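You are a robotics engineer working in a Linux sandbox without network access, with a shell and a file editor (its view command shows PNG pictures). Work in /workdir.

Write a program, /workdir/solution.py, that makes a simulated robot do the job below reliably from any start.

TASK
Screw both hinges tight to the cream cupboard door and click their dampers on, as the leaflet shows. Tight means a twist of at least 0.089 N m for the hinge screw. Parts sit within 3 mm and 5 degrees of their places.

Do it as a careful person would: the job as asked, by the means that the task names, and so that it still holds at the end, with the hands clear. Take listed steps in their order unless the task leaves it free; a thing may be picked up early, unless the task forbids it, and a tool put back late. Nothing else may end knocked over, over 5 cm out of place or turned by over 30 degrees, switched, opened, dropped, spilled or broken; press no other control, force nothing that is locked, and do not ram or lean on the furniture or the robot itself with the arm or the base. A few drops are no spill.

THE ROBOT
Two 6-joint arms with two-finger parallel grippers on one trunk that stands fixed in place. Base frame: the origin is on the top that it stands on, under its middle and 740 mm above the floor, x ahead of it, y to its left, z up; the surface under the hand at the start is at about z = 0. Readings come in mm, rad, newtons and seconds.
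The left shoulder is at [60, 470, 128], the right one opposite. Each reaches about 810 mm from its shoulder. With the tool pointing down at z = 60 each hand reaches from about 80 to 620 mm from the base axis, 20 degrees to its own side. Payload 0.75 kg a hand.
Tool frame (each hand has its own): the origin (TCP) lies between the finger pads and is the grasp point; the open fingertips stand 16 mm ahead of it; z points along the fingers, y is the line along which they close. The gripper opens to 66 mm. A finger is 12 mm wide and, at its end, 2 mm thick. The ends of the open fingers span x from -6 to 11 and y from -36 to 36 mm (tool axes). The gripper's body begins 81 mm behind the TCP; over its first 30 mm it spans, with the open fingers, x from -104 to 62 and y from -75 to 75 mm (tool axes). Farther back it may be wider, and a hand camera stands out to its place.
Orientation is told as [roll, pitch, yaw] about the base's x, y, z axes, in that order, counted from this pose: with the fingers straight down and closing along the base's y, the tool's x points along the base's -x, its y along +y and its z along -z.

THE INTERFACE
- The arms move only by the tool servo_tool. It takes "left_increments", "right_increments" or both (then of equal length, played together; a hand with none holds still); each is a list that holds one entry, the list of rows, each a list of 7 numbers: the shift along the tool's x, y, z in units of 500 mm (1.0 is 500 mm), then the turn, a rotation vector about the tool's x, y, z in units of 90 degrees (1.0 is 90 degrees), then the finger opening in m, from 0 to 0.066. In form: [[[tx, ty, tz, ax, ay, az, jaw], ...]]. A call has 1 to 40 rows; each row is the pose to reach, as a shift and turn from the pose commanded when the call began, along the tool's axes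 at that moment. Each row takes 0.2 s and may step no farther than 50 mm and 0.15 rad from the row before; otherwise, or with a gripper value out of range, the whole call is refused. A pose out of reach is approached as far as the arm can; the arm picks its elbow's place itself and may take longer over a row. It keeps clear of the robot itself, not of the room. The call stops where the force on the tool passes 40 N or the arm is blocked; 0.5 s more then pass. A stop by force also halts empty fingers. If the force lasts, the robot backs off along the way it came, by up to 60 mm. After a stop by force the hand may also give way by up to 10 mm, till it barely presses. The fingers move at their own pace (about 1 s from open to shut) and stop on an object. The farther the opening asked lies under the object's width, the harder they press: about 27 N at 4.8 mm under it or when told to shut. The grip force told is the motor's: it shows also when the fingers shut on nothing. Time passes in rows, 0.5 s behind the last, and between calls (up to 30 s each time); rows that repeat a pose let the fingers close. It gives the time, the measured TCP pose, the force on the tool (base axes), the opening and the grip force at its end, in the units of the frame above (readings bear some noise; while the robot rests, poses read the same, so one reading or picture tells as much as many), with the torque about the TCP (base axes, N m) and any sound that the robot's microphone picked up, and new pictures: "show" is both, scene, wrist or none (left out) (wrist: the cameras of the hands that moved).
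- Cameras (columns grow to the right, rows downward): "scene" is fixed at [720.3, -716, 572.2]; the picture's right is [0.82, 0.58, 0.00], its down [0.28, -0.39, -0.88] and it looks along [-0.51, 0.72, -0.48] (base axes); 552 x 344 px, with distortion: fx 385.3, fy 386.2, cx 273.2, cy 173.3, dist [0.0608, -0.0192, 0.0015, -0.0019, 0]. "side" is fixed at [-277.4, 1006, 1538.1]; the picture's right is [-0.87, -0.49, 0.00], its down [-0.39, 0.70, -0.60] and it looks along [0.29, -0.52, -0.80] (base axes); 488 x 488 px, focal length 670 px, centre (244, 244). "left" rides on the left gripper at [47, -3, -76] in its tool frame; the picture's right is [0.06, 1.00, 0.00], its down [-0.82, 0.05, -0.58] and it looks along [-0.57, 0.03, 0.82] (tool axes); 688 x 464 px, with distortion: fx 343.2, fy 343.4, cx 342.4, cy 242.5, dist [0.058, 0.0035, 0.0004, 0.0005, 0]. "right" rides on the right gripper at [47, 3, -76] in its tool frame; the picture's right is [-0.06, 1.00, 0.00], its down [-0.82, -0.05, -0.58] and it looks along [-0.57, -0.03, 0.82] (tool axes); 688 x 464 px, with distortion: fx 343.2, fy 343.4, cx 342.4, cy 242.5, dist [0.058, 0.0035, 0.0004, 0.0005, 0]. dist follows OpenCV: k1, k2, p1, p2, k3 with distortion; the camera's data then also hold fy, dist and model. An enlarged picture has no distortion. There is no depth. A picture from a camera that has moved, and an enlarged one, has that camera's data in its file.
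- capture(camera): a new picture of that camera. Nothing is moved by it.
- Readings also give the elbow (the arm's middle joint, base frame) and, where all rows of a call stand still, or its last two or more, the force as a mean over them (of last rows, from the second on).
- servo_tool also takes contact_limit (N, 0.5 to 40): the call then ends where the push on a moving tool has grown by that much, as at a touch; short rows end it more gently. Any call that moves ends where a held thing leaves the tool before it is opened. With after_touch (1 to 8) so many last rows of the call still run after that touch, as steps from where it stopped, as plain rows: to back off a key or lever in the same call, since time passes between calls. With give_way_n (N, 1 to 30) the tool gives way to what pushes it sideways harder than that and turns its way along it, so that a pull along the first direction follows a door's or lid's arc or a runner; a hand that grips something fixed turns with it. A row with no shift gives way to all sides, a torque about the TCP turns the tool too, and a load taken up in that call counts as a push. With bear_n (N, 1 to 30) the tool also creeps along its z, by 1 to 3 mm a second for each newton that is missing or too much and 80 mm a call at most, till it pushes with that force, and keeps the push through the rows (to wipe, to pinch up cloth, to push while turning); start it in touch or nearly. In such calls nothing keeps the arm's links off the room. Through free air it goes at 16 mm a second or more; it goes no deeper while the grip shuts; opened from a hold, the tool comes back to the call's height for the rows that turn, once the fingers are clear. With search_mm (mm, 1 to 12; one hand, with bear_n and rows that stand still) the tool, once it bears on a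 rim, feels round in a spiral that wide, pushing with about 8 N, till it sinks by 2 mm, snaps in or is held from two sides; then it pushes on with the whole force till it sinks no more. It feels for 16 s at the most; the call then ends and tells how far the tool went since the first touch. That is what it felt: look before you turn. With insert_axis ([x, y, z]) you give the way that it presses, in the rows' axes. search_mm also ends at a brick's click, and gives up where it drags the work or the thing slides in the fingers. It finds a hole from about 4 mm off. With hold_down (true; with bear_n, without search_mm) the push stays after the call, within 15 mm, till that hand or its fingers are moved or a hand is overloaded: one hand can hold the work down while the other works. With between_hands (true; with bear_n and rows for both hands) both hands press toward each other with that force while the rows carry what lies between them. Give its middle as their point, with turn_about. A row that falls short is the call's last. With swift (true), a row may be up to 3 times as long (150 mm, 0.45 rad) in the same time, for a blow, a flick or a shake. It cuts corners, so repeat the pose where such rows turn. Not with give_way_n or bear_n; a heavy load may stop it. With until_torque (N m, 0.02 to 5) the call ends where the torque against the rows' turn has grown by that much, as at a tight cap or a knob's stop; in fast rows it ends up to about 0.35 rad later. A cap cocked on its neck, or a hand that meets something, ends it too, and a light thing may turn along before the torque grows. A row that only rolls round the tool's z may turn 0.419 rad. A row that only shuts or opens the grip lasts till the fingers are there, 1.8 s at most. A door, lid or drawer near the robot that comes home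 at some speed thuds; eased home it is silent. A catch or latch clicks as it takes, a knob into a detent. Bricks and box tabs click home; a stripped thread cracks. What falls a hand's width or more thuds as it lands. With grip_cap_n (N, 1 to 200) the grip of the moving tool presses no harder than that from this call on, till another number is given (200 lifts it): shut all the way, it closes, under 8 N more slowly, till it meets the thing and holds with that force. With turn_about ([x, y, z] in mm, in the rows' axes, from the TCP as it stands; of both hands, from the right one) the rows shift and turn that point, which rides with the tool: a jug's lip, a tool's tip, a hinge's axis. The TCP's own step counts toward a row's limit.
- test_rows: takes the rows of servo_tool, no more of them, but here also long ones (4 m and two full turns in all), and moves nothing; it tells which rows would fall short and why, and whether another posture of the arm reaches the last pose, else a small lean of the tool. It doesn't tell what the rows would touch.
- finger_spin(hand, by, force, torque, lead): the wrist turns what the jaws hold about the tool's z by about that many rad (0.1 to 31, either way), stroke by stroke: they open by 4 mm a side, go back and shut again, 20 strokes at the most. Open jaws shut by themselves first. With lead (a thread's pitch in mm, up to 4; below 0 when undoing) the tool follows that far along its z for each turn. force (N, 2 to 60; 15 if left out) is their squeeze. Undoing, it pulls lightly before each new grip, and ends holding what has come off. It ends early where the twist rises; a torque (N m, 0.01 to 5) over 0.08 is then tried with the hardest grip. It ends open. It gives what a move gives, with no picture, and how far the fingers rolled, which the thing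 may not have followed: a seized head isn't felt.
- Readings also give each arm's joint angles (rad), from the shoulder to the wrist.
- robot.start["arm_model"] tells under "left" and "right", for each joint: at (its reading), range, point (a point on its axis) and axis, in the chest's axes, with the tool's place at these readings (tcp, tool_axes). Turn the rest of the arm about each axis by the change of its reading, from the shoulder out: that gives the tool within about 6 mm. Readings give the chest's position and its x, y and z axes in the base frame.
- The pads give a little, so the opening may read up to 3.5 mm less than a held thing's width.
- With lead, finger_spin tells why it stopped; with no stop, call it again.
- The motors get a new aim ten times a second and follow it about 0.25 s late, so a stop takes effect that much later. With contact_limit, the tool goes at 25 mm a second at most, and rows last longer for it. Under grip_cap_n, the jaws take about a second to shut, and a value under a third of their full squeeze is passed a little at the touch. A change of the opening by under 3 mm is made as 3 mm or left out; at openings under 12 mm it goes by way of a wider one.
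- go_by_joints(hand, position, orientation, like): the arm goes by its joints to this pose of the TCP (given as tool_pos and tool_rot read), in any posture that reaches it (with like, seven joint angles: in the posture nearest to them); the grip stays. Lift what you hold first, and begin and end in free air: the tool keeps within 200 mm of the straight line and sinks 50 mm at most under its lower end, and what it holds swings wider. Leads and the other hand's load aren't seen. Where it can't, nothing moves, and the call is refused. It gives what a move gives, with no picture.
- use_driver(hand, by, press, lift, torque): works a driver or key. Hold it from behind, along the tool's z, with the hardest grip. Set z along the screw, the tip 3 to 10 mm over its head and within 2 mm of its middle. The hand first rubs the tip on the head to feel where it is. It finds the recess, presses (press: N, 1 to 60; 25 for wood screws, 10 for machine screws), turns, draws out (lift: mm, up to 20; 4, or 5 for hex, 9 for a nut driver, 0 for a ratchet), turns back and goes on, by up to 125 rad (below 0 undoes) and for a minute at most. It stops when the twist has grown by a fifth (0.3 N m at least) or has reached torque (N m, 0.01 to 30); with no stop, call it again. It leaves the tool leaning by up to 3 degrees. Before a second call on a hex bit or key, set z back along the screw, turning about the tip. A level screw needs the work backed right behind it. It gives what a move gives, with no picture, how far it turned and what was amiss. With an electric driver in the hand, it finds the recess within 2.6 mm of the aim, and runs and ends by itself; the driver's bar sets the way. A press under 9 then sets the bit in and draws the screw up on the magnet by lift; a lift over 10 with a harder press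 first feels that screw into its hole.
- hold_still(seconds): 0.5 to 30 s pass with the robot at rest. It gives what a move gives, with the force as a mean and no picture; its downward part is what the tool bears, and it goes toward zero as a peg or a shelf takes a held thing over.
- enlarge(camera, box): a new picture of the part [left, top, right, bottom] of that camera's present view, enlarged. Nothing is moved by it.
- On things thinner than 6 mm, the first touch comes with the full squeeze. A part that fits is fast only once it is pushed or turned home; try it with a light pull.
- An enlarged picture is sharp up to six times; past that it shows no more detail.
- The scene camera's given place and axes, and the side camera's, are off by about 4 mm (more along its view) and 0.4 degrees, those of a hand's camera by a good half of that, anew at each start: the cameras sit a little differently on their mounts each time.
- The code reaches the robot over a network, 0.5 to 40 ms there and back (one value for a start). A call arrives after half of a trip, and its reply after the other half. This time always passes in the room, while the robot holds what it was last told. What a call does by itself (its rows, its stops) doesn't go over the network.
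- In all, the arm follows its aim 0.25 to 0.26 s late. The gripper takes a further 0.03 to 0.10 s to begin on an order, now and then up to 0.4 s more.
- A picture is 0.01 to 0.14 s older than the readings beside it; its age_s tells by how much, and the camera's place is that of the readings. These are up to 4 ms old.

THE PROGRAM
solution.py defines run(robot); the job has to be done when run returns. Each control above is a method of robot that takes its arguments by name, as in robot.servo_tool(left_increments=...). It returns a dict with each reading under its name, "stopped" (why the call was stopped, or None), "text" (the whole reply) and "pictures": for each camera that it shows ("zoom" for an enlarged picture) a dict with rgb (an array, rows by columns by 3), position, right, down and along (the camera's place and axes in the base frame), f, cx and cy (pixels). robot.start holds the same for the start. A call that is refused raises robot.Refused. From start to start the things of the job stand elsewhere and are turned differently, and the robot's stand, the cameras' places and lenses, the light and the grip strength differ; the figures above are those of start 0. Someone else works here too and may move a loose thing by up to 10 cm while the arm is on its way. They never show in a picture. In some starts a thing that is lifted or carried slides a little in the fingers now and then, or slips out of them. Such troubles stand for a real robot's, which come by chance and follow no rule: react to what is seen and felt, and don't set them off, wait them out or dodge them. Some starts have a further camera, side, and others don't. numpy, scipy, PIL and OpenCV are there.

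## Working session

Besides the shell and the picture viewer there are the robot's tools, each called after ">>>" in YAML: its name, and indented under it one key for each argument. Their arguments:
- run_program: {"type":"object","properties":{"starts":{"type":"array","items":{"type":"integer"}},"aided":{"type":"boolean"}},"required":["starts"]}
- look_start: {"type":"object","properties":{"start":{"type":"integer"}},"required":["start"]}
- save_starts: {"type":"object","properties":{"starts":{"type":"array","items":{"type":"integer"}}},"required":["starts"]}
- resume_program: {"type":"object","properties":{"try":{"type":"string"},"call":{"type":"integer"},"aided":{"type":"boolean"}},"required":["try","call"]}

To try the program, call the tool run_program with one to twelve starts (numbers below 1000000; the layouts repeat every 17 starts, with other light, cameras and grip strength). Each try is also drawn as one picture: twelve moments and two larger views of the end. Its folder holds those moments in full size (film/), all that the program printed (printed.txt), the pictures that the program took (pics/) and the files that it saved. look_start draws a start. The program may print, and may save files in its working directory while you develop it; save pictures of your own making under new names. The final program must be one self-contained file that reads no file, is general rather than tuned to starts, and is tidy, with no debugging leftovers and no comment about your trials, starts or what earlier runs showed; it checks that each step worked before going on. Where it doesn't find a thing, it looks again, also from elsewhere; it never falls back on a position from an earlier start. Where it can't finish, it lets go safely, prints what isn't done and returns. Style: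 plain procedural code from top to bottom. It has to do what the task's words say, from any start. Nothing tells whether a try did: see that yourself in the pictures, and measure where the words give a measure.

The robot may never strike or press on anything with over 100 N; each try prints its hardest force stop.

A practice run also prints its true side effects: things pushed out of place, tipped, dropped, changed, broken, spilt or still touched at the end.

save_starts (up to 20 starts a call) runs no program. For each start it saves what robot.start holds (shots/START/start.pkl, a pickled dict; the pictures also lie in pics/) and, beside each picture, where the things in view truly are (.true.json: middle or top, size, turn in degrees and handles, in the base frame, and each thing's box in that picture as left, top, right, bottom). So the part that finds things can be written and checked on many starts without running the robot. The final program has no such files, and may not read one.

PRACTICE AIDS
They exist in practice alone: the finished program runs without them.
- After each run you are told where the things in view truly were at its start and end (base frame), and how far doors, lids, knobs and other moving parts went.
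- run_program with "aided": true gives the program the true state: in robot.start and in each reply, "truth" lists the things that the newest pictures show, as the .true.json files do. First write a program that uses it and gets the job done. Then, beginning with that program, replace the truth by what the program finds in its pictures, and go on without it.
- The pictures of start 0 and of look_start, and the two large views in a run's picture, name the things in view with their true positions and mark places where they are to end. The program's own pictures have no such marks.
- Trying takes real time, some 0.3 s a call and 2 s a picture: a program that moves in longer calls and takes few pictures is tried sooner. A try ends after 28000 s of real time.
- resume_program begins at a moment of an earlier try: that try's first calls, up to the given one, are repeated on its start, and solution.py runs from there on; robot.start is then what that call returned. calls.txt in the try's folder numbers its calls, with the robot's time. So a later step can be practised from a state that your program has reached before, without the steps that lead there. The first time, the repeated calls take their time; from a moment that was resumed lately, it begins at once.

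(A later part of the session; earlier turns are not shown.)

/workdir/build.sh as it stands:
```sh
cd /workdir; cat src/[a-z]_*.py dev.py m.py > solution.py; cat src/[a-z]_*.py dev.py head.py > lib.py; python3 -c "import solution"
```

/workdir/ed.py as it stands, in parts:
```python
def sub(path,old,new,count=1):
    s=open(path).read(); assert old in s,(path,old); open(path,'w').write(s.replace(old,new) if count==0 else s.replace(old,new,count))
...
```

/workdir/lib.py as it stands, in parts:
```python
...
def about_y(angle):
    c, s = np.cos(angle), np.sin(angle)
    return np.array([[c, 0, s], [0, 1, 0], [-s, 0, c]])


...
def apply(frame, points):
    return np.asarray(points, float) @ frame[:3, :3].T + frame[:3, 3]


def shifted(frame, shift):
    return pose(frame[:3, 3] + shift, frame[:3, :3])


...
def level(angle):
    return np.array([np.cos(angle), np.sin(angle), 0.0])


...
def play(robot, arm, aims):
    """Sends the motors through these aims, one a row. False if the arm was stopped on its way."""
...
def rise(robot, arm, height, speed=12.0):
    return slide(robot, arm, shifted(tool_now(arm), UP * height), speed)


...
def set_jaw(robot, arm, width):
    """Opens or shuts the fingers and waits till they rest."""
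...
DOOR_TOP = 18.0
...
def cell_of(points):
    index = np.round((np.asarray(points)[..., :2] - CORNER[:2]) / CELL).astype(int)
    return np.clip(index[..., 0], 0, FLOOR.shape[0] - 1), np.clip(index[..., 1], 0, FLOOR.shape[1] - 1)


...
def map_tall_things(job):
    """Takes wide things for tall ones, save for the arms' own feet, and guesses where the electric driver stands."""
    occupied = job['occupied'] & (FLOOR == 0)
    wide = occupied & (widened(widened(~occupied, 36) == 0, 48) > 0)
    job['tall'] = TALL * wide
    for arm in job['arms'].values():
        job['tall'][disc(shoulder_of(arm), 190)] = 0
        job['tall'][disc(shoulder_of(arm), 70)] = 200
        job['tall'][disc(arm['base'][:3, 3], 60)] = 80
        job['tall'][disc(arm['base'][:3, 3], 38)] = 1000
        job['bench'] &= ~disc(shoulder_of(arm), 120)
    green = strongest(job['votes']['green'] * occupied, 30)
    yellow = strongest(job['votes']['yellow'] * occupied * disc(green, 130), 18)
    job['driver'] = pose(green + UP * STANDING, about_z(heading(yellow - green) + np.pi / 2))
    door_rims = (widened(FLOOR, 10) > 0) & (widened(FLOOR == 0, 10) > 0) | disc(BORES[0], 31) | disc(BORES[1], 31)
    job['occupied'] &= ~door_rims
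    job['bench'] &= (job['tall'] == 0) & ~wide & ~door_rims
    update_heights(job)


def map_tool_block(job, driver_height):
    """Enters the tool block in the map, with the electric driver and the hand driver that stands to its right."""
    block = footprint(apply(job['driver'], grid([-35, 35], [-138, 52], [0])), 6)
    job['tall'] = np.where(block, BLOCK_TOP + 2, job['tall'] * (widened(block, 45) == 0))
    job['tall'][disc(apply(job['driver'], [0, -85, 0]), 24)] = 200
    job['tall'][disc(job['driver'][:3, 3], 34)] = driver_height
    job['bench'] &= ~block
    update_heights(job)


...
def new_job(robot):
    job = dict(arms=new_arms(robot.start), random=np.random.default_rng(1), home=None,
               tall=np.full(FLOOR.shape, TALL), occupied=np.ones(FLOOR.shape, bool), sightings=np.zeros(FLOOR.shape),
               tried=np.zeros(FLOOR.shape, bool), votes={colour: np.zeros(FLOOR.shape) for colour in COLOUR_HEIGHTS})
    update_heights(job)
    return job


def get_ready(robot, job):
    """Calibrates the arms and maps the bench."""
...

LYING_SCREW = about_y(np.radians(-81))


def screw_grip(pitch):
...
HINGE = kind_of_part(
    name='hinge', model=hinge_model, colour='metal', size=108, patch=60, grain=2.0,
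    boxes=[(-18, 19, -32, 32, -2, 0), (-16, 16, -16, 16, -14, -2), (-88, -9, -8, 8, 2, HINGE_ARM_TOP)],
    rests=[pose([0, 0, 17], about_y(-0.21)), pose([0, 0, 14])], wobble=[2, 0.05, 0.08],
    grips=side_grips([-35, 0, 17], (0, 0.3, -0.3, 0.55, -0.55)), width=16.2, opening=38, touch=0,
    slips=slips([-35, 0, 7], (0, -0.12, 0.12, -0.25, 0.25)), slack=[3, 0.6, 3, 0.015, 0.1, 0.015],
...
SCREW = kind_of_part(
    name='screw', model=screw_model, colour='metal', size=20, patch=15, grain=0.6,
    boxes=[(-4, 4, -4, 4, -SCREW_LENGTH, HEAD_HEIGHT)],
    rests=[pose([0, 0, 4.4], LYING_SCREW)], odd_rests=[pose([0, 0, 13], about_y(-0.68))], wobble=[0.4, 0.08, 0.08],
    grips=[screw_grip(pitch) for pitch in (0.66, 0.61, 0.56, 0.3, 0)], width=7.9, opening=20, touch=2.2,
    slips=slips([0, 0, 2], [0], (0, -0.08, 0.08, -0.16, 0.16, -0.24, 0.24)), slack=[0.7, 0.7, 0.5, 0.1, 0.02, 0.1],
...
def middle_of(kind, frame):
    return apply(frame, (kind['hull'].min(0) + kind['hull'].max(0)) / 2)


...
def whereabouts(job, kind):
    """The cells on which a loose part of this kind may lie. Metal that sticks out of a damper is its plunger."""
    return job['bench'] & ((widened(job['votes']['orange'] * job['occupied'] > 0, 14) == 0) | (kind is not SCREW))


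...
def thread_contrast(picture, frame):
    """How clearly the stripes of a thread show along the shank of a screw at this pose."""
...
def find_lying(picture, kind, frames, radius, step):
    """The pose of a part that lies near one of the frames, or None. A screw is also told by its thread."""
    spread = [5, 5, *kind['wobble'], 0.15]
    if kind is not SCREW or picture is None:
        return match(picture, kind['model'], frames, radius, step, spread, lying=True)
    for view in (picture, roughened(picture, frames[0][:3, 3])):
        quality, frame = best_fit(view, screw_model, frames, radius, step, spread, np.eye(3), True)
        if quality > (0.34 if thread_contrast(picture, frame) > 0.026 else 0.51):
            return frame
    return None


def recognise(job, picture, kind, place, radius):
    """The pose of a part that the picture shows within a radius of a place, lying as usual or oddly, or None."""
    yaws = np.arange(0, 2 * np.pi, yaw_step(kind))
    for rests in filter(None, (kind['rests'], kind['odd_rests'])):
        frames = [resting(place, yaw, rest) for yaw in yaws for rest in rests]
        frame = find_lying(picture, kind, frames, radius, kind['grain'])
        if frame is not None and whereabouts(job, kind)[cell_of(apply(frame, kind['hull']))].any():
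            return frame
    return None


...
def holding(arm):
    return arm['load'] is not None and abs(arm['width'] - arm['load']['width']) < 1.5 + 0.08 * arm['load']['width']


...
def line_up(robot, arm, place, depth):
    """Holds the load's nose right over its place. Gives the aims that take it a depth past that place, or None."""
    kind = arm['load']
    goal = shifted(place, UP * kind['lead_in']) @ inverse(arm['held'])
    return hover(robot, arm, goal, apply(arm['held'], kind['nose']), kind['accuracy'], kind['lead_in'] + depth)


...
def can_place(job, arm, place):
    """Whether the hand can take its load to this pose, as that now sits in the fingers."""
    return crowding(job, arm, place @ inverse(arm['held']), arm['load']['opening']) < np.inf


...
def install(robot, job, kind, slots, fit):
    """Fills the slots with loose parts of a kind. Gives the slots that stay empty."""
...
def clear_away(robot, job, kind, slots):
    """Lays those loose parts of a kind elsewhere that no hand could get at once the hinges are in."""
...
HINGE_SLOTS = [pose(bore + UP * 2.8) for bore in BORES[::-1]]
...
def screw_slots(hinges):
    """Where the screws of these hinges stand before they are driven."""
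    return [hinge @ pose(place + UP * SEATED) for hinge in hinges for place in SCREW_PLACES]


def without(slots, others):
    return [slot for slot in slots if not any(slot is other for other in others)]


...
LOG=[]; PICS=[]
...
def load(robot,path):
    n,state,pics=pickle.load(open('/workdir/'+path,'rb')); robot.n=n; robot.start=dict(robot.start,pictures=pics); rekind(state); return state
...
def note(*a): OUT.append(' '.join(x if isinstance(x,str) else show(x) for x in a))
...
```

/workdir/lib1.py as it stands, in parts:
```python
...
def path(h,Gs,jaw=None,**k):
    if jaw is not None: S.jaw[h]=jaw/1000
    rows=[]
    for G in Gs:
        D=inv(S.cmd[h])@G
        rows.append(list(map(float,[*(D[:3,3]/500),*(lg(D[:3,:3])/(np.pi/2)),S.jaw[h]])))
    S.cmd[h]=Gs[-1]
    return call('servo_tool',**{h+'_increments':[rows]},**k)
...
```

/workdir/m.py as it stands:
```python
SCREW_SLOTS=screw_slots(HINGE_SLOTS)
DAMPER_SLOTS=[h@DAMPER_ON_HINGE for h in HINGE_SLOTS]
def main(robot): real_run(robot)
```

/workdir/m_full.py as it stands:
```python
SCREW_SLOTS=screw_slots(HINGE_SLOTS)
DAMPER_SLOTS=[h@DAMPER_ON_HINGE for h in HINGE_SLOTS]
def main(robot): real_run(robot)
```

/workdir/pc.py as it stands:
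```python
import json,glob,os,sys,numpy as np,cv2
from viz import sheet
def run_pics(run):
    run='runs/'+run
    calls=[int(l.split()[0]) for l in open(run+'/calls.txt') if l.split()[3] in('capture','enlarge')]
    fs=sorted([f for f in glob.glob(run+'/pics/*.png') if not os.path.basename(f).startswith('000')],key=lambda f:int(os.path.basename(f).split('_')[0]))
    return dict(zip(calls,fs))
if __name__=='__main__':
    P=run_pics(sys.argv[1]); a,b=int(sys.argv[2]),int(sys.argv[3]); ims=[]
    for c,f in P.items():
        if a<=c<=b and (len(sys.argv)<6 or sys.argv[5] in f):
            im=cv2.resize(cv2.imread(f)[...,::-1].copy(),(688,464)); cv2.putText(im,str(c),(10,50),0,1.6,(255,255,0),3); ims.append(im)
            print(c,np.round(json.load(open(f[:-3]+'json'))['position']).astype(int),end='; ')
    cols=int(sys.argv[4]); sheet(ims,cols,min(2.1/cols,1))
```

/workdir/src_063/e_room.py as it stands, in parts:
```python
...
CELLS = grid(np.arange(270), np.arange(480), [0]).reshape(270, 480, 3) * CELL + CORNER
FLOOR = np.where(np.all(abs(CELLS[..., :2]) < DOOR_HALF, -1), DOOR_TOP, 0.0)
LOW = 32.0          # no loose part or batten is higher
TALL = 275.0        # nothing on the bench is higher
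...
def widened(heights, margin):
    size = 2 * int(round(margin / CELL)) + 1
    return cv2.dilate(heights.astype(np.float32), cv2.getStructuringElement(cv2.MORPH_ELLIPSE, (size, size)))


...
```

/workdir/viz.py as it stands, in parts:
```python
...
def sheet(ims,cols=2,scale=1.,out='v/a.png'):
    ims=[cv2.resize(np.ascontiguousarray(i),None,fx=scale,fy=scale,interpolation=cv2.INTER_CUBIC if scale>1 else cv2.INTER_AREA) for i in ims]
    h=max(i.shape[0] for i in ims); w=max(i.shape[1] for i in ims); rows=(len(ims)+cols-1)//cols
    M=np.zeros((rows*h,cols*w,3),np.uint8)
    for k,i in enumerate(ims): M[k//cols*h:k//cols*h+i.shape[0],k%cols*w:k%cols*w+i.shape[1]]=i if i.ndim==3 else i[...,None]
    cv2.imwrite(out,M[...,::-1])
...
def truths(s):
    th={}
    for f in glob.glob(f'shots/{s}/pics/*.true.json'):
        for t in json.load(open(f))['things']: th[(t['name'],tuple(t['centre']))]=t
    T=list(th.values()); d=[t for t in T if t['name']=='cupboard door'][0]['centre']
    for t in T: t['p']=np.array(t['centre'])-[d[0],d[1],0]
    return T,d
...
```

View /workdir/v/a.png

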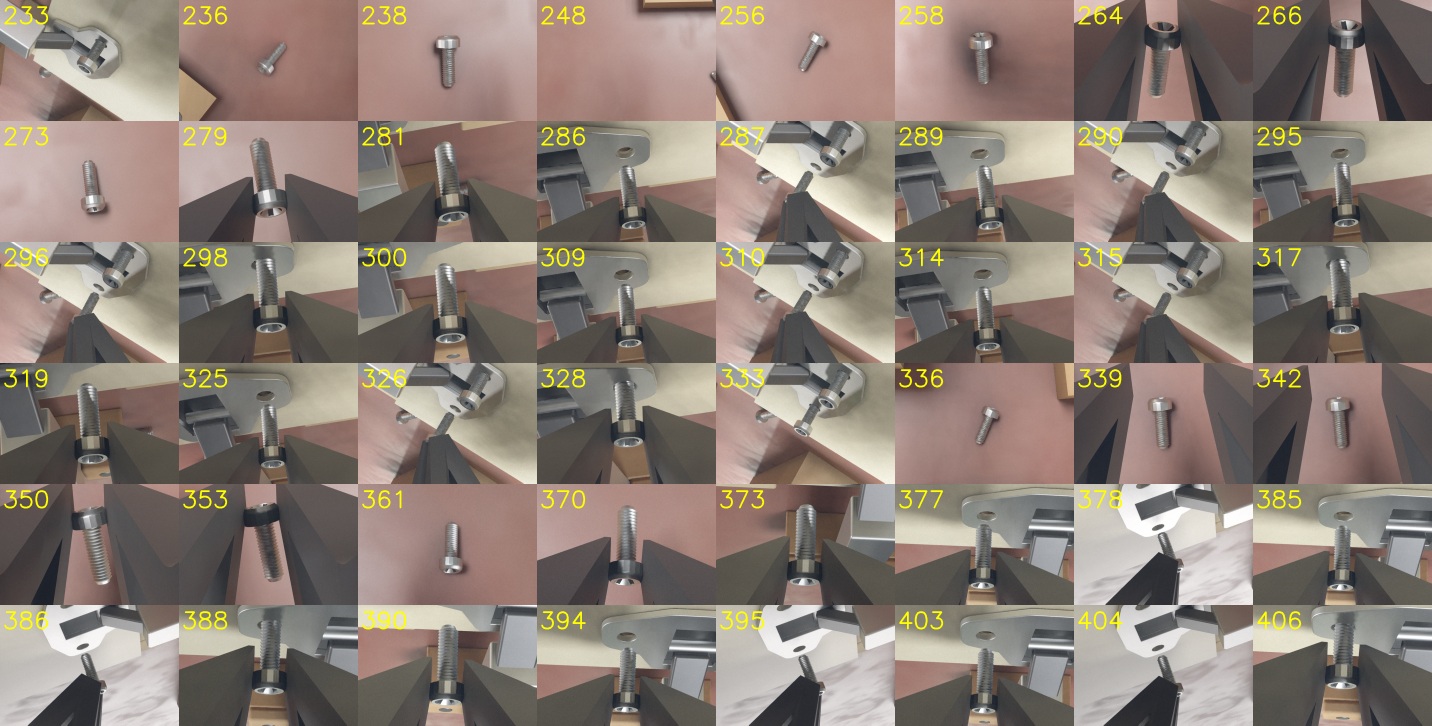

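```bash
cd /workdir; python3 - <<'E'
from pc import *
Q=run_pics('065_start409'); ims=[]
for c in [415,417,432,435,450,452,460,462,477,480,482,497,500,503,518,520,528,530,537,540]:
    im=cv2.resize(cv2.imread(Q[c])[...,::-1].copy(),(688,464)); cv2.putText(im,str(c),(10,90),0,3,(255,255,0),6); ims.append(im)
sheet(ims,5,0.4)
E
grep -l "hinge screw" shots/1/pics/*.json | head -1; python3 - <<'E'
import sys; sys.path.insert(0,'/workdir')
import os; os.chdir('/workdir')
from viz import *
import glob
for s in range(17):
    try: T,d=truths(s)
    except Exception as e: print(s,'-'); continue
    print(s,[tuple(t['p'][:2].round().astype(int).tolist()) for t in T if t['name']=='hinge screw' and -240<t['p'][0]<170 and abs(t['p'][1])<230])
E
```

```text
shots/1/pics/000_left.true.json
0 [(-171, -37)]
1 [(-112, -224), (-223, -224)]
2 []
3 -
4 []
5 []
6 [(-215, -164), (-146, -68)]
7 []
8 []
9 []
10 []
11 [(-223, -182)]
12 []
13 []
14 [(-197, 28), (-216, -24)]
15 []
16 [(-145, -179), (-203, -171)]
```

View /workdir/v/a.png

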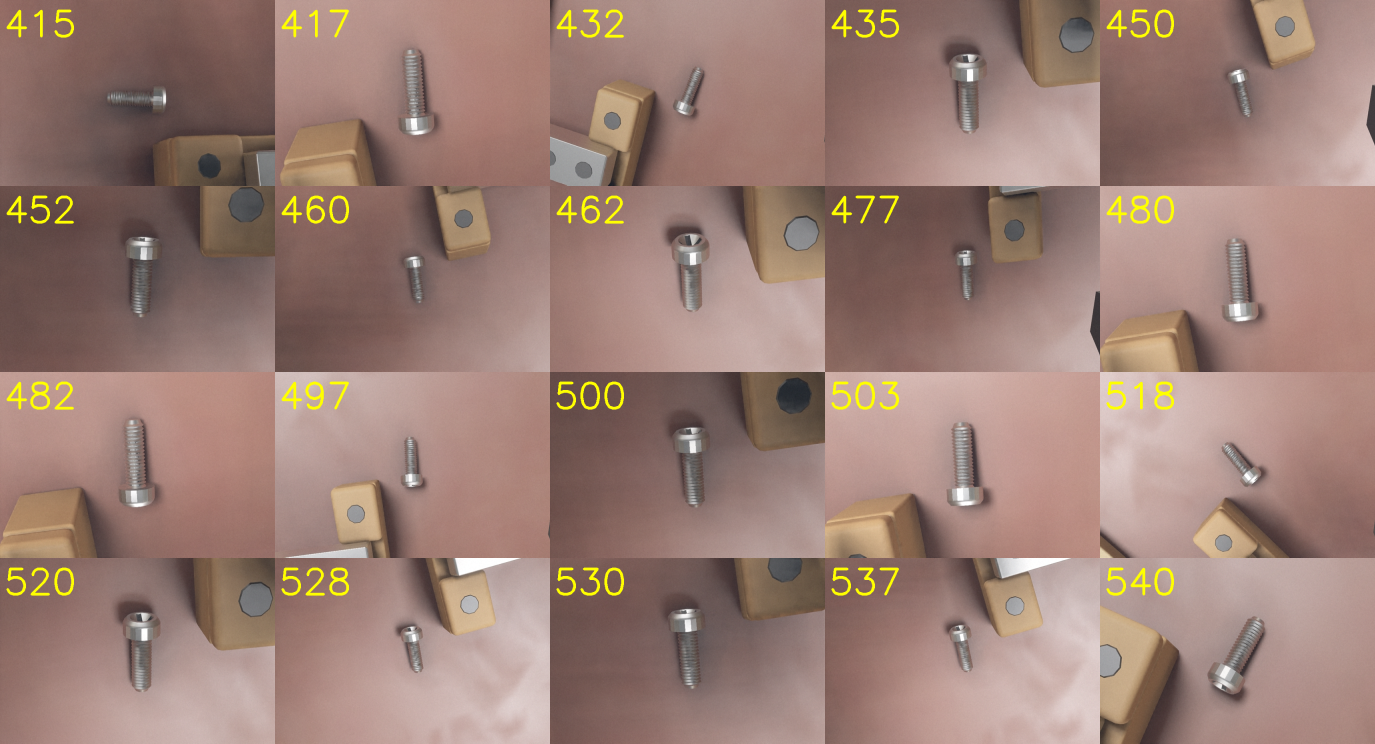

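```bash
cd /workdir; cat ed.py; cp -r src src_065; python3 - <<'E'
from ed import *
sub(R,"""LOW = 32.0 """,'''RESTS = np.all(abs(CELLS[..., :2] * [1, 0] + abs(CELLS[..., :2]) * [0, 1] - [-186, 100]) < [10, 32], -1)
BATTENS = np.all(abs(abs(CELLS[..., :2]) - [112, 162]) < 30, -1) & (FLOOR == 0)
JIG = 29.0 * RESTS + 10.0 * BATTENS         # the rests of the hinges' arms, and the battens round the door's corners
LOW = 32.0 ''')
sub(R,"RESTS = np.all(abs(CELLS[..., :2] * [1, 0] + abs(CELLS[..., :2]) * [0, 1] - [-186, 100]) < [10, 32], -1)","RESTS = (abs(CELLS[..., 0] + 186) < 10) & (abs(abs(CELLS[..., 1]) - 100) < 32)")
sub(F,"job['tall'] = TALL * wide","job['tall'] = np.maximum(TALL * wide, JIG)")
sub(F,"job['tall'] * (widened(block, 45) == 0))","np.where(widened(block, 45) > 0, JIG, job['tall']))")
E
sed -n 1,14p src/e_room.py; cp m_full.py m.py; sh build.sh; sed -n '/^def match/,/^def [a-z_]*(/p;/^def best_fit/,/^$/p' src/*.py | head -50; python3 - <<'E'
import pickle
L=pickle.load(open('/workdir/runs/064_start336/log.pkl','rb'))
for n,nm,k,r in L:
    if nm=='enlarge' and n>200: print(n,[a for a in r], r.get('truth')[:1] if r.get('truth') else r.get('truth')); break
E
```

```text
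def sub(path,old,new,count=1):
    s=open(path).read(); assert old in s,(path,old); open(path,'w').write(s.replace(old,new) if count==0 else s.replace(old,new,count))
def between(path,a,b,new):
    s=open(path).read(); i=s.index(a); j=s.index(b,i) if b else len(s); open(path,'w').write(s[:i]+new+s[j:])
A,B,C,D,R,F,G,H,I,Z=['src/%s.py'%n for n in 'a_geometry b_motion c_door d_parts e_room f_survey g_find h_handle i_driver z_run'.split()]
# ---------------------------------------------------------------- a height map of the bench, and routes over it

CELL = 3.0
CORNER = np.array([-450.0, -720.0, 0.0])
CELLS = grid(np.arange(270), np.arange(480), [0]).reshape(270, 480, 3) * CELL + CORNER
FLOOR = np.where(np.all(abs(CELLS[..., :2]) < DOOR_HALF, -1), DOOR_TOP, 0.0)
RESTS = (abs(CELLS[..., 0] + 186) < 10) & (abs(abs(CELLS[..., 1]) - 100) < 32)
BATTENS = np.all(abs(abs(CELLS[..., :2]) - [112, 162]) < 30, -1) & (FLOOR == 0)
JIG = 29.0 * RESTS + 10.0 * BATTENS         # the rests of the hinges' arms, and the battens round the door's corners
LOW = 32.0          # no loose part or batten is higher
TALL = 275.0        # nothing on the bench is higher
PARKED = {1: np.array([0, -0.49, 1.68, 0, 1.65, 0]), -1: np.array([0, -0.7, 2.3, 0, -0.45, 0])}


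def best_fit(picture, model, frames, radius, step, spread, axes, lying):
    """How well the model fits the picture near one of the frames at best, and its pose there."""
    fits = []
    for _, frame in sorted(search(picture, model, frames, radius, step, lying), key=lambda result: -result[0])[:3]:
        frame, share = fit_edges(picture, model, frame, np.array(spread), step * np.array([3.0, 1.6, 0.9, 0.6]), axes)
        fits.append((share * search(picture, model, [frame], 0, step, lying)[0][0], frame))
    return max(fits, key=lambda fit: fit[0])

def match(picture, model, frames, radius, step, spread, axes=np.eye(3), lying=False):
    """The pose near one of the frames at which the model shows in the picture, or None. step is its grain, in mm."""
    if picture is None:
        return None
    quality, frame = best_fit(picture, model, frames, radius, step, spread, axes, lying)
    return frame if quality > 0.36 else None


def register(picture, arm, model, frame, radius, step):
206 ['stopped', 'text', '3.50 times; it has an f, cx and cy of its own', 'truth'] [{'name': 'cup hinge', 'centre': [294.0, -120.0, 22.0], 'size': [64.0, 108.0, 30.0], 'yaw': -90.0, 'tilt': 0, 'foot_top_z': [7.0, 37.0]}]
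```

```bash
cd /workdir; python3 - <<'E'
from ed import *
sub(G,'''def recognise(job''','''def is_loose(job, picture, kind, frame):
    """Whether what shows at this pose is a loose part. By a hinge or an edge, that takes a screw with a clear thread."""
    if whereabouts(job, kind)[cell_of(apply(frame, kind['hull']))].any():
        return True
    in_the_open = job['tall'][cell_of(middle_of(kind, frame))] < DOOR_TOP + 5
    return kind is SCREW and in_the_open and thread_contrast(picture, frame) > THREADED


def recognise(job''')
sub(G,"if frame is not None and whereabouts(job, kind)[cell_of(apply(frame, kind['hull']))].any():","if frame is not None and is_loose(job, picture, kind, frame):")
sub(G,"> 0.026 else","> THREADED else")
sub(G,"LYING_SCREW = about_y(np.radians(-81))\n","LYING_SCREW = about_y(np.radians(-81))\nTHREADED = 0.026        # the least contrast of stripes that tells a thread\n")
E
cat > m_drop.py <<'E'
def main(robot):
    g=globals(); push0=g['push_screw_in']; done=[]; rnd=np.random.default_rng(int(abs(robot.start['left_tool_pos'][0])*10))
    def push1(ro,job,arm,place):
        key=tuple(place[:2,3].round())
        if key in done or not holding(arm) or not can_place(job,arm,place): return push0(ro,job,arm,place)
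        done.append(key); off=level(rnd.uniform(-np.pi,np.pi))*rnd.uniform(3,5)
        plunge=line_up(ro,arm,shifted(place,off),0)
        if plunge: play(ro,arm,plunge[:rnd.integers(1,4)])
        note('## DROP',str(ro.n),str(key),str(off)); print('drop@%d'%ro.n,end=' ')
        set_jaw(ro,arm,16); rise(ro,arm,24,5); set_jaw(ro,arm,0)
        return False
    g['push_screw_in']=push1
    rec0=g['recognise']
    def rec1(job,p,kind,place,radius):
        r=rec0(job,p,kind,place,radius)
        if kind is SCREW and p is not None:
            T=LOG[-1][3].get('truth') or []; d=np.array([[t['centre'][0],t['centre'][1],0] for x in LOG for t in (x[3].get('truth') or []) if t['name']=='cupboard door'][0])
            note('## recognise',str(robot.n),str(place[:2]),'->',r if r is None else middle_of(kind,r),'truth',' '.join('%s t%s'%((np.array(t['centre'])-d).astype(int),t.get('tilt')) for t in T if t['name']=='hinge screw'))
        return r
    g['recognise']=rec1
    job=new_job(robot); get_ready(robot,job); clear_away(robot,job,SCREW,screw_slots(HINGE_SLOTS))
    hinges=without(HINGE_SLOTS,install(robot,job,HINGE,HINGE_SLOTS,fit_hinge))
    left=install(robot,job,SCREW,screw_slots(hinges),start_screw)
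    print('hinges',len(hinges),'empty',len(left),'t',robot.t)
E
cp m_drop.py m.py; sh build.sh; python3 lint.py 120 v | tail -3
```

```text
unused in block_hole_model {'_eye'}
g 104 121
long 1
```

>>> run_program:
  starts: [500,501,502,503,504,505,506,507]
  aided: true

```text
start 500: the program ran to its end; ended at 1277 s after 535 calls; force stops 0; side effects: none; picture: runs/066_start500/film.png
truly, at the start (base frame, mm): cup hinge middle [402.0, 313.0, 11.0], turned 87.0 degrees; cup hinge middle [231.0, 185.0, 11.0], turned 29.0 degrees; hinge damper middle [620.0, 364.0, 9.0], turned 138.0 degrees; hinge screw middle [177.0, 36.0, 3.0], turned 163.0 degrees; hinge screw middle [415.0, -276.0, 3.0], turned -28.0 degrees; hinge damper middle [551.0, 219.0, 9.0], turned -26.0 degrees; hinge screw middle [182.0, -92.0, 3.0], turned -19.0 degrees; hinge screw middle [123.0, -162.0, 3.0], turned -157.0 degrees; cupboard door middle [430.0, -20.0, 9.0], turned -90.0 degrees; electric cross screwdriver middle [504.0, -284.0, 159.0], turned -91.0 degrees; way bar (green end pushed in: it drives in; red: o middle [499.0, -285.0, 108.0], slid to 5.0 (shut -5.0, open 5.0); electric cross screwdriver shaft middle [505.0, -285.0, 55.0], turned to 0.0 degrees (shut 0.0, open 360.0); cross screwdriver middle [504.0, -369.0, 101.0], turned -91.0 degrees; tool block middle [504.0, -327.0, 35.0], turned -91.0 degrees; leaflet middle [696.0, -16.0, 133.0], turned -89.0 degrees
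truly, at the end (base frame, mm): cup hinge middle [295.0, 79.0, 22.0], turned -90.0 degrees; cup hinge middle [294.0, -120.0, 22.0], turned -90.0 degrees; hinge damper middle [620.0, 364.0, 9.0], turned 138.0 degrees; hinge screw middle [323.0, -90.0, 23.0], turned 66.0 degrees; hinge screw middle [320.0, -151.0, 22.0], turned -47.0 degrees; hinge damper middle [551.0, 219.0, 9.0], turned -26.0 degrees; hinge screw middle [335.0, -96.0, 25.0], turned -34.0 degrees; hinge screw middle [335.0, -144.0, 25.0], turned -85.0 degrees; cross screwdriver middle [504.0, -369.0, 101.0], turned -91.0 degrees; electric cross screwdriver middle [504.0, -284.0, 159.0], turned -91.0 degrees; way bar (green end pushed in: it drives in; red: o middle [499.0, -285.0, 108.0], slid to 5.0 (shut -5.0, open 5.0); tool block middle [504.0, -327.0, 35.0], turned -91.0 degrees; electric cross screwdriver shaft middle [505.0, -285.0, 55.0], turned to 0.0 degrees (shut 0.0, open 360.0)
truly, parts that move: way bar (green end pushed in: it drives in; red: o slides from -5 (shut) to 5 (open) mm: 5 at the start, 5 to 5 on the way, 5 at the end; electric cross screwdriver shaft turns from 0 (shut) to 360 (open) degrees: 0 at the start, 0 to 0 on the way, 0 at the end
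cal@112 hinges@191 drop@213 drop@346 screws@535 hinges 2 empty 2 t 1277.0

start 501: the program ran to its end; ended at 1661 s after 699 calls; force stops 0; side effects: none; picture: runs/066_start501/film.png
truly, at the start (base frame, mm): cup hinge middle [270.0, 455.0, 11.0], turned -154.0 degrees; cup hinge middle [183.0, 222.0, 11.0], turned -106.0 degrees; hinge damper middle [410.0, 414.0, 9.0], turned 142.0 degrees; hinge damper middle [200.0, 60.0, 9.0], turned -13.0 degrees; hinge screw middle [219.0, -427.0, 3.0], turned -120.0 degrees; electric cross screwdriver middle [470.0, -308.0, 159.0], turned -125.0 degrees; cupboard door middle [430.0, -20.0, 9.0], turned -90.0 degrees; way bar (green end pushed in: it drives in; red: o middle [466.0, -306.0, 108.0], slid to 5.0 (shut -5.0, open 5.0); cross screwdriver middle [423.0, -378.0, 101.0], turned -125.0 degrees; tool block middle [446.0, -344.0, 35.0], turned -125.0 degrees; leaflet middle [694.0, -41.0, 133.0], turned -90.0 degrees
truly, at the end (base frame, mm): cup hinge middle [294.0, 80.0, 22.0], turned -90.0 degrees; cup hinge middle [294.0, -120.0, 22.0], turned -90.0 degrees; hinge damper middle [410.0, 414.0, 9.0], turned 142.0 degrees; hinge screw middle [344.0, -133.0, 24.0], turned -43.0 degrees; hinge screw middle [338.0, 104.0, 30.0], turned -146.0 degrees; hinge damper middle [200.0, 60.0, 9.0], turned -13.0 degrees; hinge screw middle [336.0, -144.0, 25.0], turned -20.0 degrees; hinge screw middle [336.0, -96.0, 25.0], turned 178.0 degrees; cupboard door middle [430.0, -20.0, 9.0], turned -90.0 degrees; leaflet middle [694.0, -41.0, 133.0], turned -90.0 degrees; cross screwdriver middle [423.0, -378.0, 101.0], turned -125.0 degrees; electric cross screwdriver middle [470.0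, -308.0, 159.0], turned -125.0 degrees; way bar (green end pushed in: it drives in; red: o middle [466.0, -306.0, 108.0], slid to 5.0 (shut -5.0, open 5.0); electric cross screwdriver shaft middle [470.0, -309.0, 55.0], turned to 0.0 degrees (shut 0.0, open 360.0); tool block middle [446.0, -344.0, 35.0], turned -125.0 degrees
truly, parts that move: way bar (green end pushed in: it drives in; red: o slides from -5 (shut) to 5 (open) mm: 5 at the start, 5 to 5 on the way, 5 at the end; electric cross screwdriver shaft turns from 0 (shut) to 360 (open) degrees: 0 at the start, 0 to 0 on the way, 0 at the end
cal@120 hinges@181 drop@199 drop@384 drop@572 screws@699 hinges 2 empty 2 t 1660.5

start 502: the program ran to its end; ended at 1565 s after 685 calls; force stops 0; side effects: none; picture: runs/066_start502/film.png
truly, at the start (base frame, mm): cup hinge middle [269.0, 404.0, 11.0], turned 38.0 degrees; cup hinge middle [288.0, 233.0, 15.0], turned -73.0 degrees; hinge damper middle [504.0, 347.0, 9.0], turned 18.0 degrees; hinge screw middle [192.0, -168.0, 3.0], turned -101.0 degrees; hinge damper middle [412.0, 225.0, 9.0], turned 0.0 degrees; hinge screw middle [313.0, -326.0, 3.0], turned -57.0 degrees; hinge screw middle [347.0, -470.0, 3.0], turned -101.0 degrees; electric cross screwdriver middle [412.0, -288.0, 159.0], turned -62.0 degrees; way bar (green end pushed in: it drives in; red: o middle [408.0, -290.0, 108.0], slid to 5.0 (shut -5.0, open 5.0); cupboard door middle [430.0, -20.0, 9.0], turned -90.0 degrees; electric cross screwdriver shaft middle [413.0, -288.0, 55.0], turned to 0.0 degrees (shut 0.0, open 360.0); cross screwdriver middle [453.0, -361.0, 101.0], turned -62.0 degrees; tool block middle [433.0, -325.0, 35.0], turned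 -62.0 degrees; leaflet middle [692.0, -6.0, 133.0], turned -90.0 degrees
truly, at the end (base frame, mm): cup hinge middle [295.0, -120.0, 22.0], turned -90.0 degrees; cup hinge middle [295.0, 79.0, 22.0], turned -90.0 degrees; hinge damper middle [504.0, 347.0, 9.0], turned 18.0 degrees; hinge screw middle [335.0, -96.0, 25.0], turned 105.0 degrees; hinge screw middle [335.0, -144.0, 25.0], turned 100.0 degrees; hinge damper middle [412.0, 225.0, 9.0], turned 0.0 degrees; hinge screw middle [347.0, -99.0, 22.0], turned 96.0 degrees; hinge screw middle [337.0, 108.0, 30.0], turned -59.0 degrees; way bar (green end pushed in: it drives in; red: o middle [408.0, -290.0, 108.0], slid to 5.0 (shut -5.0, open 5.0); electric cross screwdriver shaft middle [413.0, -288.0, 55.0], turned to 0.0 degrees (shut 0.0, open 360.0); electric cross screwdriver middle [412.0, -288.0, 159.0], turned -62.0 degrees; cross screwdriver middle [453.0, -361.0, 101.0], turned -62.0 degrees; tool block middle [433.0, -325.0, 35.0], turned -62.0 degrees
truly, parts that move: way bar (green end pushed in: it drives in; red: o slides from -5 (shut) to 5 (open) mm: 5 at the start, 5 to 5 on the way, 5 at the end; electric cross screwdriver shaft turns from 0 (shut) to 360 (open) degrees: 0 at the start, 0 to 0 on the way, 0 at the end
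cal@117 hinges@179 drop@221 drop@482 drop@570 screws@685 hinges 2 empty 2 t 1565.0

start 503: the program ran to its end; ended at 2116 s after 961 calls; force stops 0; side effects: none; picture: runs/066_start503/film.png
truly, at the start (base frame, mm): cup hinge middle [611.0, 331.0, 11.0], turned -79.0 degrees; cup hinge middle [182.0, 23.0, 11.0], turned -176.0 degrees; hinge damper middle [323.0, 263.0, 9.0], turned 161.0 degrees; hinge screw middle [315.0, -264.0, 3.0], turned 164.0 degrees; hinge damper middle [420.0, 224.0, 9.0], turned -57.0 degrees; electric cross screwdriver middle [461.0, -321.0, 159.0], turned -124.0 degrees; cupboard door middle [430.0, -20.0, 9.0], turned -90.0 degrees; cross screwdriver middle [414.0, -391.0, 101.0], turned -125.0 degrees; tool block middle [438.0, -357.0, 35.0], turned -125.0 degrees; leaflet middle [707.0, -17.0, 133.0], turned -90.0 degrees
truly, at the end (base frame, mm): cup hinge middle [294.0, -121.0, 22.0], turned -91.0 degrees; cup hinge middle [294.0, 79.0, 22.0], turned -91.0 degrees; hinge damper middle [323.0, 263.0, 9.0], turned 161.0 degrees; hinge screw middle [295.0, 86.0, 3.0], turned -5.0 degrees; hinge damper middle [420.0, 224.0, 9.0], turned -57.0 degrees; leaflet middle [707.0, -17.0, 133.0], turned -90.0 degrees; cupboard door middle [430.0, -21.0, 9.0], turned -90.0 degrees; cross screwdriver middle [414.0, -391.0, 101.0], turned -125.0 degrees; electric cross screwdriver middle [461.0, -321.0, 159.0], turned -124.0 degrees; way bar (green end pushed in: it drives in; red: o middle [457.0, -319.0, 108.0], slid to 5.0 (shut -5.0, open 5.0); tool block middle [438.0, -357.0, 35.0], turned -125.0 degrees; electric cross screwdriver shaft middle [462.0, -322.0, 55.0], turned to 0.0 degrees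 (shut 0.0, open 360.0)
truly, parts that move: way bar (green end pushed in: it drives in; red: o slides from -5 (shut) to 5 (open) mm: 5 at the start, 5 to 5 on the way, 5 at the end; electric cross screwdriver shaft turns from 0 (shut) to 360 (open) degrees: 0 at the start, 0 to 0 on the way, 0 at the end
cal@116 hinges@184 drop@220 drop@600 drop@699 screws@961 hinges 2 empty 1 t 2116.4

start 504: the program ran to its end; ended at 2972 s after 1242 calls; force stops 0; side effects: none; picture: runs/066_start504/film.png
truly, at the start (base frame, mm): cup hinge middle [288.0, 452.0, 15.0], turned -13.0 degrees; cup hinge middle [202.0, 34.0, 11.0], turned -102.0 degrees; hinge damper middle [160.0, 130.0, 9.0], turned 73.0 degrees; hinge screw middle [177.0, -87.0, 3.0], turned 152.0 degrees; hinge screw middle [207.0, -152.0, 3.0], turned 177.0 degrees; hinge damper middle [390.0, 413.0, 9.0], turned 106.0 degrees; hinge screw middle [328.0, -209.0, 3.0], turned -20.0 degrees; hinge screw middle [146.0, -38.0, 3.0], turned -88.0 degrees; electric cross screwdriver middle [448.0, -250.0, 159.0], turned -101.0 degrees; way bar (green end pushed in: it drives in; red: o middle [444.0, -249.0, 108.0], slid to 5.0 (shut -5.0, open 5.0); cupboard door middle [430.0, 30.0, 9.0], turned -90.0 degrees; electric cross screwdriver shaft middle [449.0, -250.0, 55.0], turned to 0.0 degrees (shut 0.0, open 360.0); cross screwdriver middle [433.0, -333.0, 101.0], turned -101.0 degrees; tool block middle [441.0, -292.0, 35.0], turned -101.0 degrees; leaflet middle [689.0, 27.0, 133.0], turned -89.0 degrees
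truly, at the end (base frame, mm): cup hinge middle [294.0, -70.0, 22.0], turned -90.0 degrees; cup hinge middle [294.0, 130.0, 22.0], turned -90.0 degrees; hinge damper middle [160.0, 130.0, 9.0], turned 73.0 degrees; hinge screw middle [331.0, -33.0, 23.0], turned 146.0 degrees; hinge screw middle [328.0, -98.0, 22.0], turned -92.0 degrees; hinge damper middle [390.0, 413.0, 9.0], turned 106.0 degrees; hinge screw middle [335.0, -46.0, 25.0], turned -81.0 degrees; hinge screw middle [335.0, -94.0, 25.0], turned -25.0 degrees; cross screwdriver middle [433.0, -333.0, 101.0], turned -101.0 degrees; tool block middle [441.0, -292.0, 35.0], turned -101.0 degrees; way bar (green end pushed in: it drives in; red: o middle [444.0, -249.0, 108.0], slid to 5.0 (shut -5.0, open 5.0); electric cross screwdriver shaft middle [449.0, -250.0, 55.0], turned to 0.0 degrees (shut 0.0, open 360.0); electric cross screwdriver middle [448.0, -250.0, 159.0], turned -101.0 degrees
truly, parts that move: way bar (green end pushed in: it drives in; red: o slides from -5 (shut) to 5 (open) mm: 5 at the start, 5 to 5 on the way, 5 at the end; electric cross screwdriver shaft turns from 0 (shut) to 360 (open) degrees: 0 at the start, 0 to 0 on the way, 0 at the end
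cal@119 hinges@163 drop@189 drop@741 screws@1242 hinges 2 empty 2 t 2972.1

start 505: the program ran to its end; ended at 2348 s after 1021 calls; force stops 0; side effects: none; picture: runs/066_start505/film.png
truly, at the start (base frame, mm): cup hinge middle [277.0, 386.0, 15.0], turned -18.0 degrees; cup hinge middle [412.0, 292.0, 11.0], turned 72.0 degrees; hinge damper middle [171.0, 113.0, 9.0], turned 101.0 degrees; hinge damper middle [637.0, 281.0, 9.0], turned -37.0 degrees; electric cross screwdriver middle [491.0, -315.0, 159.0], turned -108.0 degrees; way bar (green end pushed in: it drives in; red: o middle [486.0, -313.0, 108.0], slid to 5.0 (shut -5.0, open 5.0); cupboard door middle [430.0, -20.0, 9.0], turned -90.0 degrees; cross screwdriver middle [465.0, -395.0, 101.0], turned -108.0 degrees; electric cross screwdriver shaft middle [491.0, -315.0, 55.0], turned to 0.0 degrees (shut 0.0, open 360.0); tool block middle [478.0, -356.0, 35.0], turned -108.0 degrees; leaflet middle [688.0, -48.0, 133.0], turned -91.0 degrees
truly, at the end (base frame, mm): cup hinge middle [294.0, 80.0, 22.0], turned -90.0 degrees; cup hinge middle [295.0, -120.0, 22.0], turned -90.0 degrees; hinge damper middle [171.0, 113.0, 9.0], turned 101.0 degrees; hinge damper middle [637.0, 281.0, 9.0], turned -37.0 degrees; electric cross screwdriver middle [491.0, -315.0, 159.0], turned -108.0 degrees; electric cross screwdriver shaft middle [491.0, -315.0, 55.0], turned to 0.0 degrees (shut 0.0, open 360.0); tool block middle [478.0, -356.0, 35.0], turned -108.0 degrees; cross screwdriver middle [465.0, -395.0, 101.0], turned -108.0 degrees; cupboard door middle [430.0, -20.0, 9.0], turned -90.0 degrees; leaflet middle [688.0, -48.0, 133.0], turned -91.0 degrees
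truly, parts that move: way bar (green end pushed in: it drives in; red: o slides from -5 (shut) to 5 (open) mm: 5 at the start, 5 to 5 on the way, 5 at the end; electric cross screwdriver shaft turns from 0 (shut) to 360 (open) degrees: 0 at the start, 0 to 0 on the way, 0 at the end
cal@118 hinges@178 drop@224 drop@417 screws@1021 hinges 2 empty 2 t 2348.3

start 506: the program crashed; ended at 3558 s after 1601 calls; force stops 0; side effects: none; picture: runs/066_start506/film.png
truly, at the start (base frame, mm): cup hinge middle [171.0, 238.0, 11.0], turned -168.0 degrees; cup hinge middle [468.0, 199.0, 11.0], turned 90.0 degrees; hinge damper middle [522.0, 326.0, 9.0], turned 60.0 degrees; hinge damper middle [473.0, 453.0, 9.0], turned -80.0 degrees; hinge screw middle [374.0, -273.0, 3.0], turned -126.0 degrees; hinge screw middle [315.0, -367.0, 3.0], turned -73.0 degrees; electric cross screwdriver middle [501.0, -276.0, 159.0], turned -112.0 degrees; way bar (green end pushed in: it drives in; red: o middle [497.0, -275.0, 108.0], slid to 5.0 (shut -5.0, open 5.0); cupboard door middle [430.0, -20.0, 9.0], turned -90.0 degrees; electric cross screwdriver shaft middle [502.0, -277.0, 55.0], turned to 0.0 degrees (shut 0.0, open 360.0); cross screwdriver middle [471.0, -355.0, 101.0], turned -112.0 degrees; tool block middle [486.0, -316.0, 35.0], turned -112.0 degrees; leaflet middle [691.0, 108.0, 133.0], turned -87.0 degrees
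truly, at the end (base frame, mm): cup hinge middle [295.0, 79.0, 22.0], turned -90.0 degrees; cup hinge middle [295.0, -121.0, 22.0], turned -90.0 degrees; hinge damper middle [522.0, 326.0, 9.0], turned 60.0 degrees; hinge damper middle [473.0, 453.0, 9.0], turned -80.0 degrees; cross screwdriver middle [471.0, -355.0, 101.0], turned -112.0 degrees; electric cross screwdriver middle [501.0, -276.0, 159.0], turned -112.0 degrees; way bar (green end pushed in: it drives in; red: o middle [497.0, -275.0, 108.0], slid to 5.0 (shut -5.0, open 5.0); tool block middle [486.0, -316.0, 35.0], turned -112.0 degrees; electric cross screwdriver shaft middle [502.0, -277.0, 55.0], turned to 0.0 degrees (shut 0.0, open 360.0); cupboard door middle [430.0, -20.0, 9.0], turned -90.0 degrees
truly, parts that move: way bar (green end pushed in: it drives in; red: o slides from -5 (shut) to 5 (open) mm: 5 at the start, 5 to 5 on the way, 5 at the end; electric cross screwdriver shaft turns from 0 (shut) to 360 (open) degrees: 0 at the start, 0 to 0 on the way, 0 at the end
cal@112 hinges@181 drop@217 drop@313 drop@1466 Traceback (most recent call last):
  File "<frozen runpy>", line 203, in _run_module_as_main
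  File "<frozen runpy>", line 88, in _run_code
  File "solution.py", line 2412, in run
    try: main(robot)
         ~~~~^^^^^^^
  File "solution.py", line 2455, in main
    left=install(robot,job,SCREW,screw_slots(hinges),start_screw)
  File "solution.py", line 2405, in w
    r=f(ro,job,*a); t=tag(*a); note('##',t,str(robot.n))
  File "solution.py", line 2346, in w
    n=robot.n; r=f(*a,**k); x=after(r,*a,**k)
                 ~^^^^^^^^
  File "solution.py", line 1949, in install
    frame = find_part(robot, job, kind) if slots and frame is None else frame
            ~~~~~~~~~^^^^^^^^^^^^^^^^^^
  File "solution.py", line 1507, in find_part
    survey_again(robot, job, job['bench'])
    ~~~~~~~~~~~~^^^^^^^^^^^^^^^^^^^^^^^^^^
  File "solution.py", line 2346, in w
    n=robot.n; r=f(*a,**k); x=after(r,*a,**k)
                 ~^^^^^^^^
  File "solution.py", line 1287, in survey_again
    survey(robot, job, arm, wanted & nearer)
    ~~~~~~^^^^^^^^^^^^^^^^^^^^^^^^^^^^^^^^^^
  File "solution.py", line 1271, in survey
    if travel(robot, job, arm, choices.pop(np.argmax(gains))):
       ~~~~~~^^^^^^^^^^^^^^^^^^^^^^^^^^^^^^^^^^^^^^^^^^^^^^^^
  File "solution.py", line 2346, in w
    n=robot.n; r=f(*a,**k); x=after(r,*a,**k)
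                 ~^^^^^^^^
  File "solution.py", line 1076, in travel
    return stops is not None and (not stops or swing(robot, arm, stops))
                                               ~~~~~^^^^^^^^^^^^^^^^^^^
  File "solution.py", line 301, in swing
    if not play(robot, arm, leads(arm, arm['q'], path)):
           ~~~~^^^^^^^^^^^^^^^^^^^^^^^^^^^^^^^^^^^^^^^^
  File "solution.py", line 2383, in play1
    r=play0(ro,a,aims); who=sys._getframe(1).f_code.co_name
  File "solution.py", line 2346, in w
    n=robot.n; r=f(*a,**k); x=after(r,*a,**k)
                 ~^^^^^^^^
  File "solution.py", line 263, in play
    reply = robot.servo_tool(**{side + '_increments': [rows]})
  File "solution.py", line 2301, in f
    if s.n>1600: raise RuntimeError('too long')
                 ^^^^^^^^^^^^^^^^^^^^^^^^^^^^^^
RuntimeError: too long

start 507: the program ran to its end; ended at 1991 s after 862 calls; force stops 0; side effects: none; picture: runs/066_start507/film.png
truly, at the start (base frame, mm): cup hinge middle [253.0, 414.0, 11.0], turned 107.0 degrees; cup hinge middle [352.0, 266.0, 11.0], turned 166.0 degrees; hinge damper middle [465.0, 296.0, 9.0], turned 96.0 degrees; hinge screw middle [138.0, -99.0, 3.0], turned -109.0 degrees; hinge screw middle [314.0, -313.0, 3.0], turned -125.0 degrees; hinge damper middle [210.0, 102.0, 9.0], turned -85.0 degrees; hinge screw middle [233.0, -42.0, 3.0], turned 83.0 degrees; hinge screw middle [214.0, -94.0, 3.0], turned -8.0 degrees; cupboard door middle [430.0, -70.0, 9.0], turned -90.0 degrees; electric cross screwdriver middle [415.0, -404.0, 159.0], turned -110.0 degrees; way bar (green end pushed in: it drives in; red: o middle [410.0, -403.0, 108.0], slid to 5.0 (shut -5.0, open 5.0); electric cross screwdriver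 shaft middle [415.0, -405.0, 55.0], turned to 0.0 degrees (shut 0.0, open 360.0); leaflet middle [684.0, -159.0, 133.0], turned -87.0 degrees; tool block middle [401.0, -445.0, 35.0], turned -110.0 degrees; cross screwdriver middle [387.0, -484.0, 101.0], turned -110.0 degrees
truly, at the end (base frame, mm): cup hinge middle [295.0, -170.0, 22.0], turned -90.0 degrees; cup hinge middle [294.0, 30.0, 22.0], turned -90.0 degrees; hinge damper middle [465.0, 296.0, 9.0], turned 96.0 degrees; hinge screw middle [336.0, -146.0, 25.0], turned -14.0 degrees; hinge screw middle [337.0, 2.0, 30.0], turned 128.0 degrees; hinge damper middle [210.0, 102.0, 9.0], turned -85.0 degrees; hinge screw middle [336.0, -194.0, 25.0], turned -175.0 degrees; hinge screw middle [336.0, 54.0, 25.0], turned -171.0 degrees; cupboard door middle [430.0, -70.0, 9.0], turned -90.0 degrees; way bar (green end pushed in: it drives in; red: o middle [410.0, -403.0, 108.0], slid to 5.0 (shut -5.0, open 5.0); electric cross screwdriver middle [415.0, -404.0, 159.0], turned -110.0 degrees; electric cross screwdriver shaft middle [415.0, -405.0, 55.0], turned to 0.0 degrees (shut 0.0, open 360.0); tool block middle [401.0, -445.0, 35.0], turned -110.0 degrees
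truly, parts that move: way bar (green end pushed in: it drives in; red: o slides from -5 (shut) to 5 (open) mm: 5 at the start, 5 to 5 on the way, 5 at the end; electric cross screwdriver shaft turns from 0 (shut) to 360 (open) degrees: 0 at the start, 0 to 0 on the way, 0 at the end
cal@133 hinges@233 drop@267 drop@358 drop@444 drop@736 screws@862 hinges 2 empty 1 t 1991.4
```

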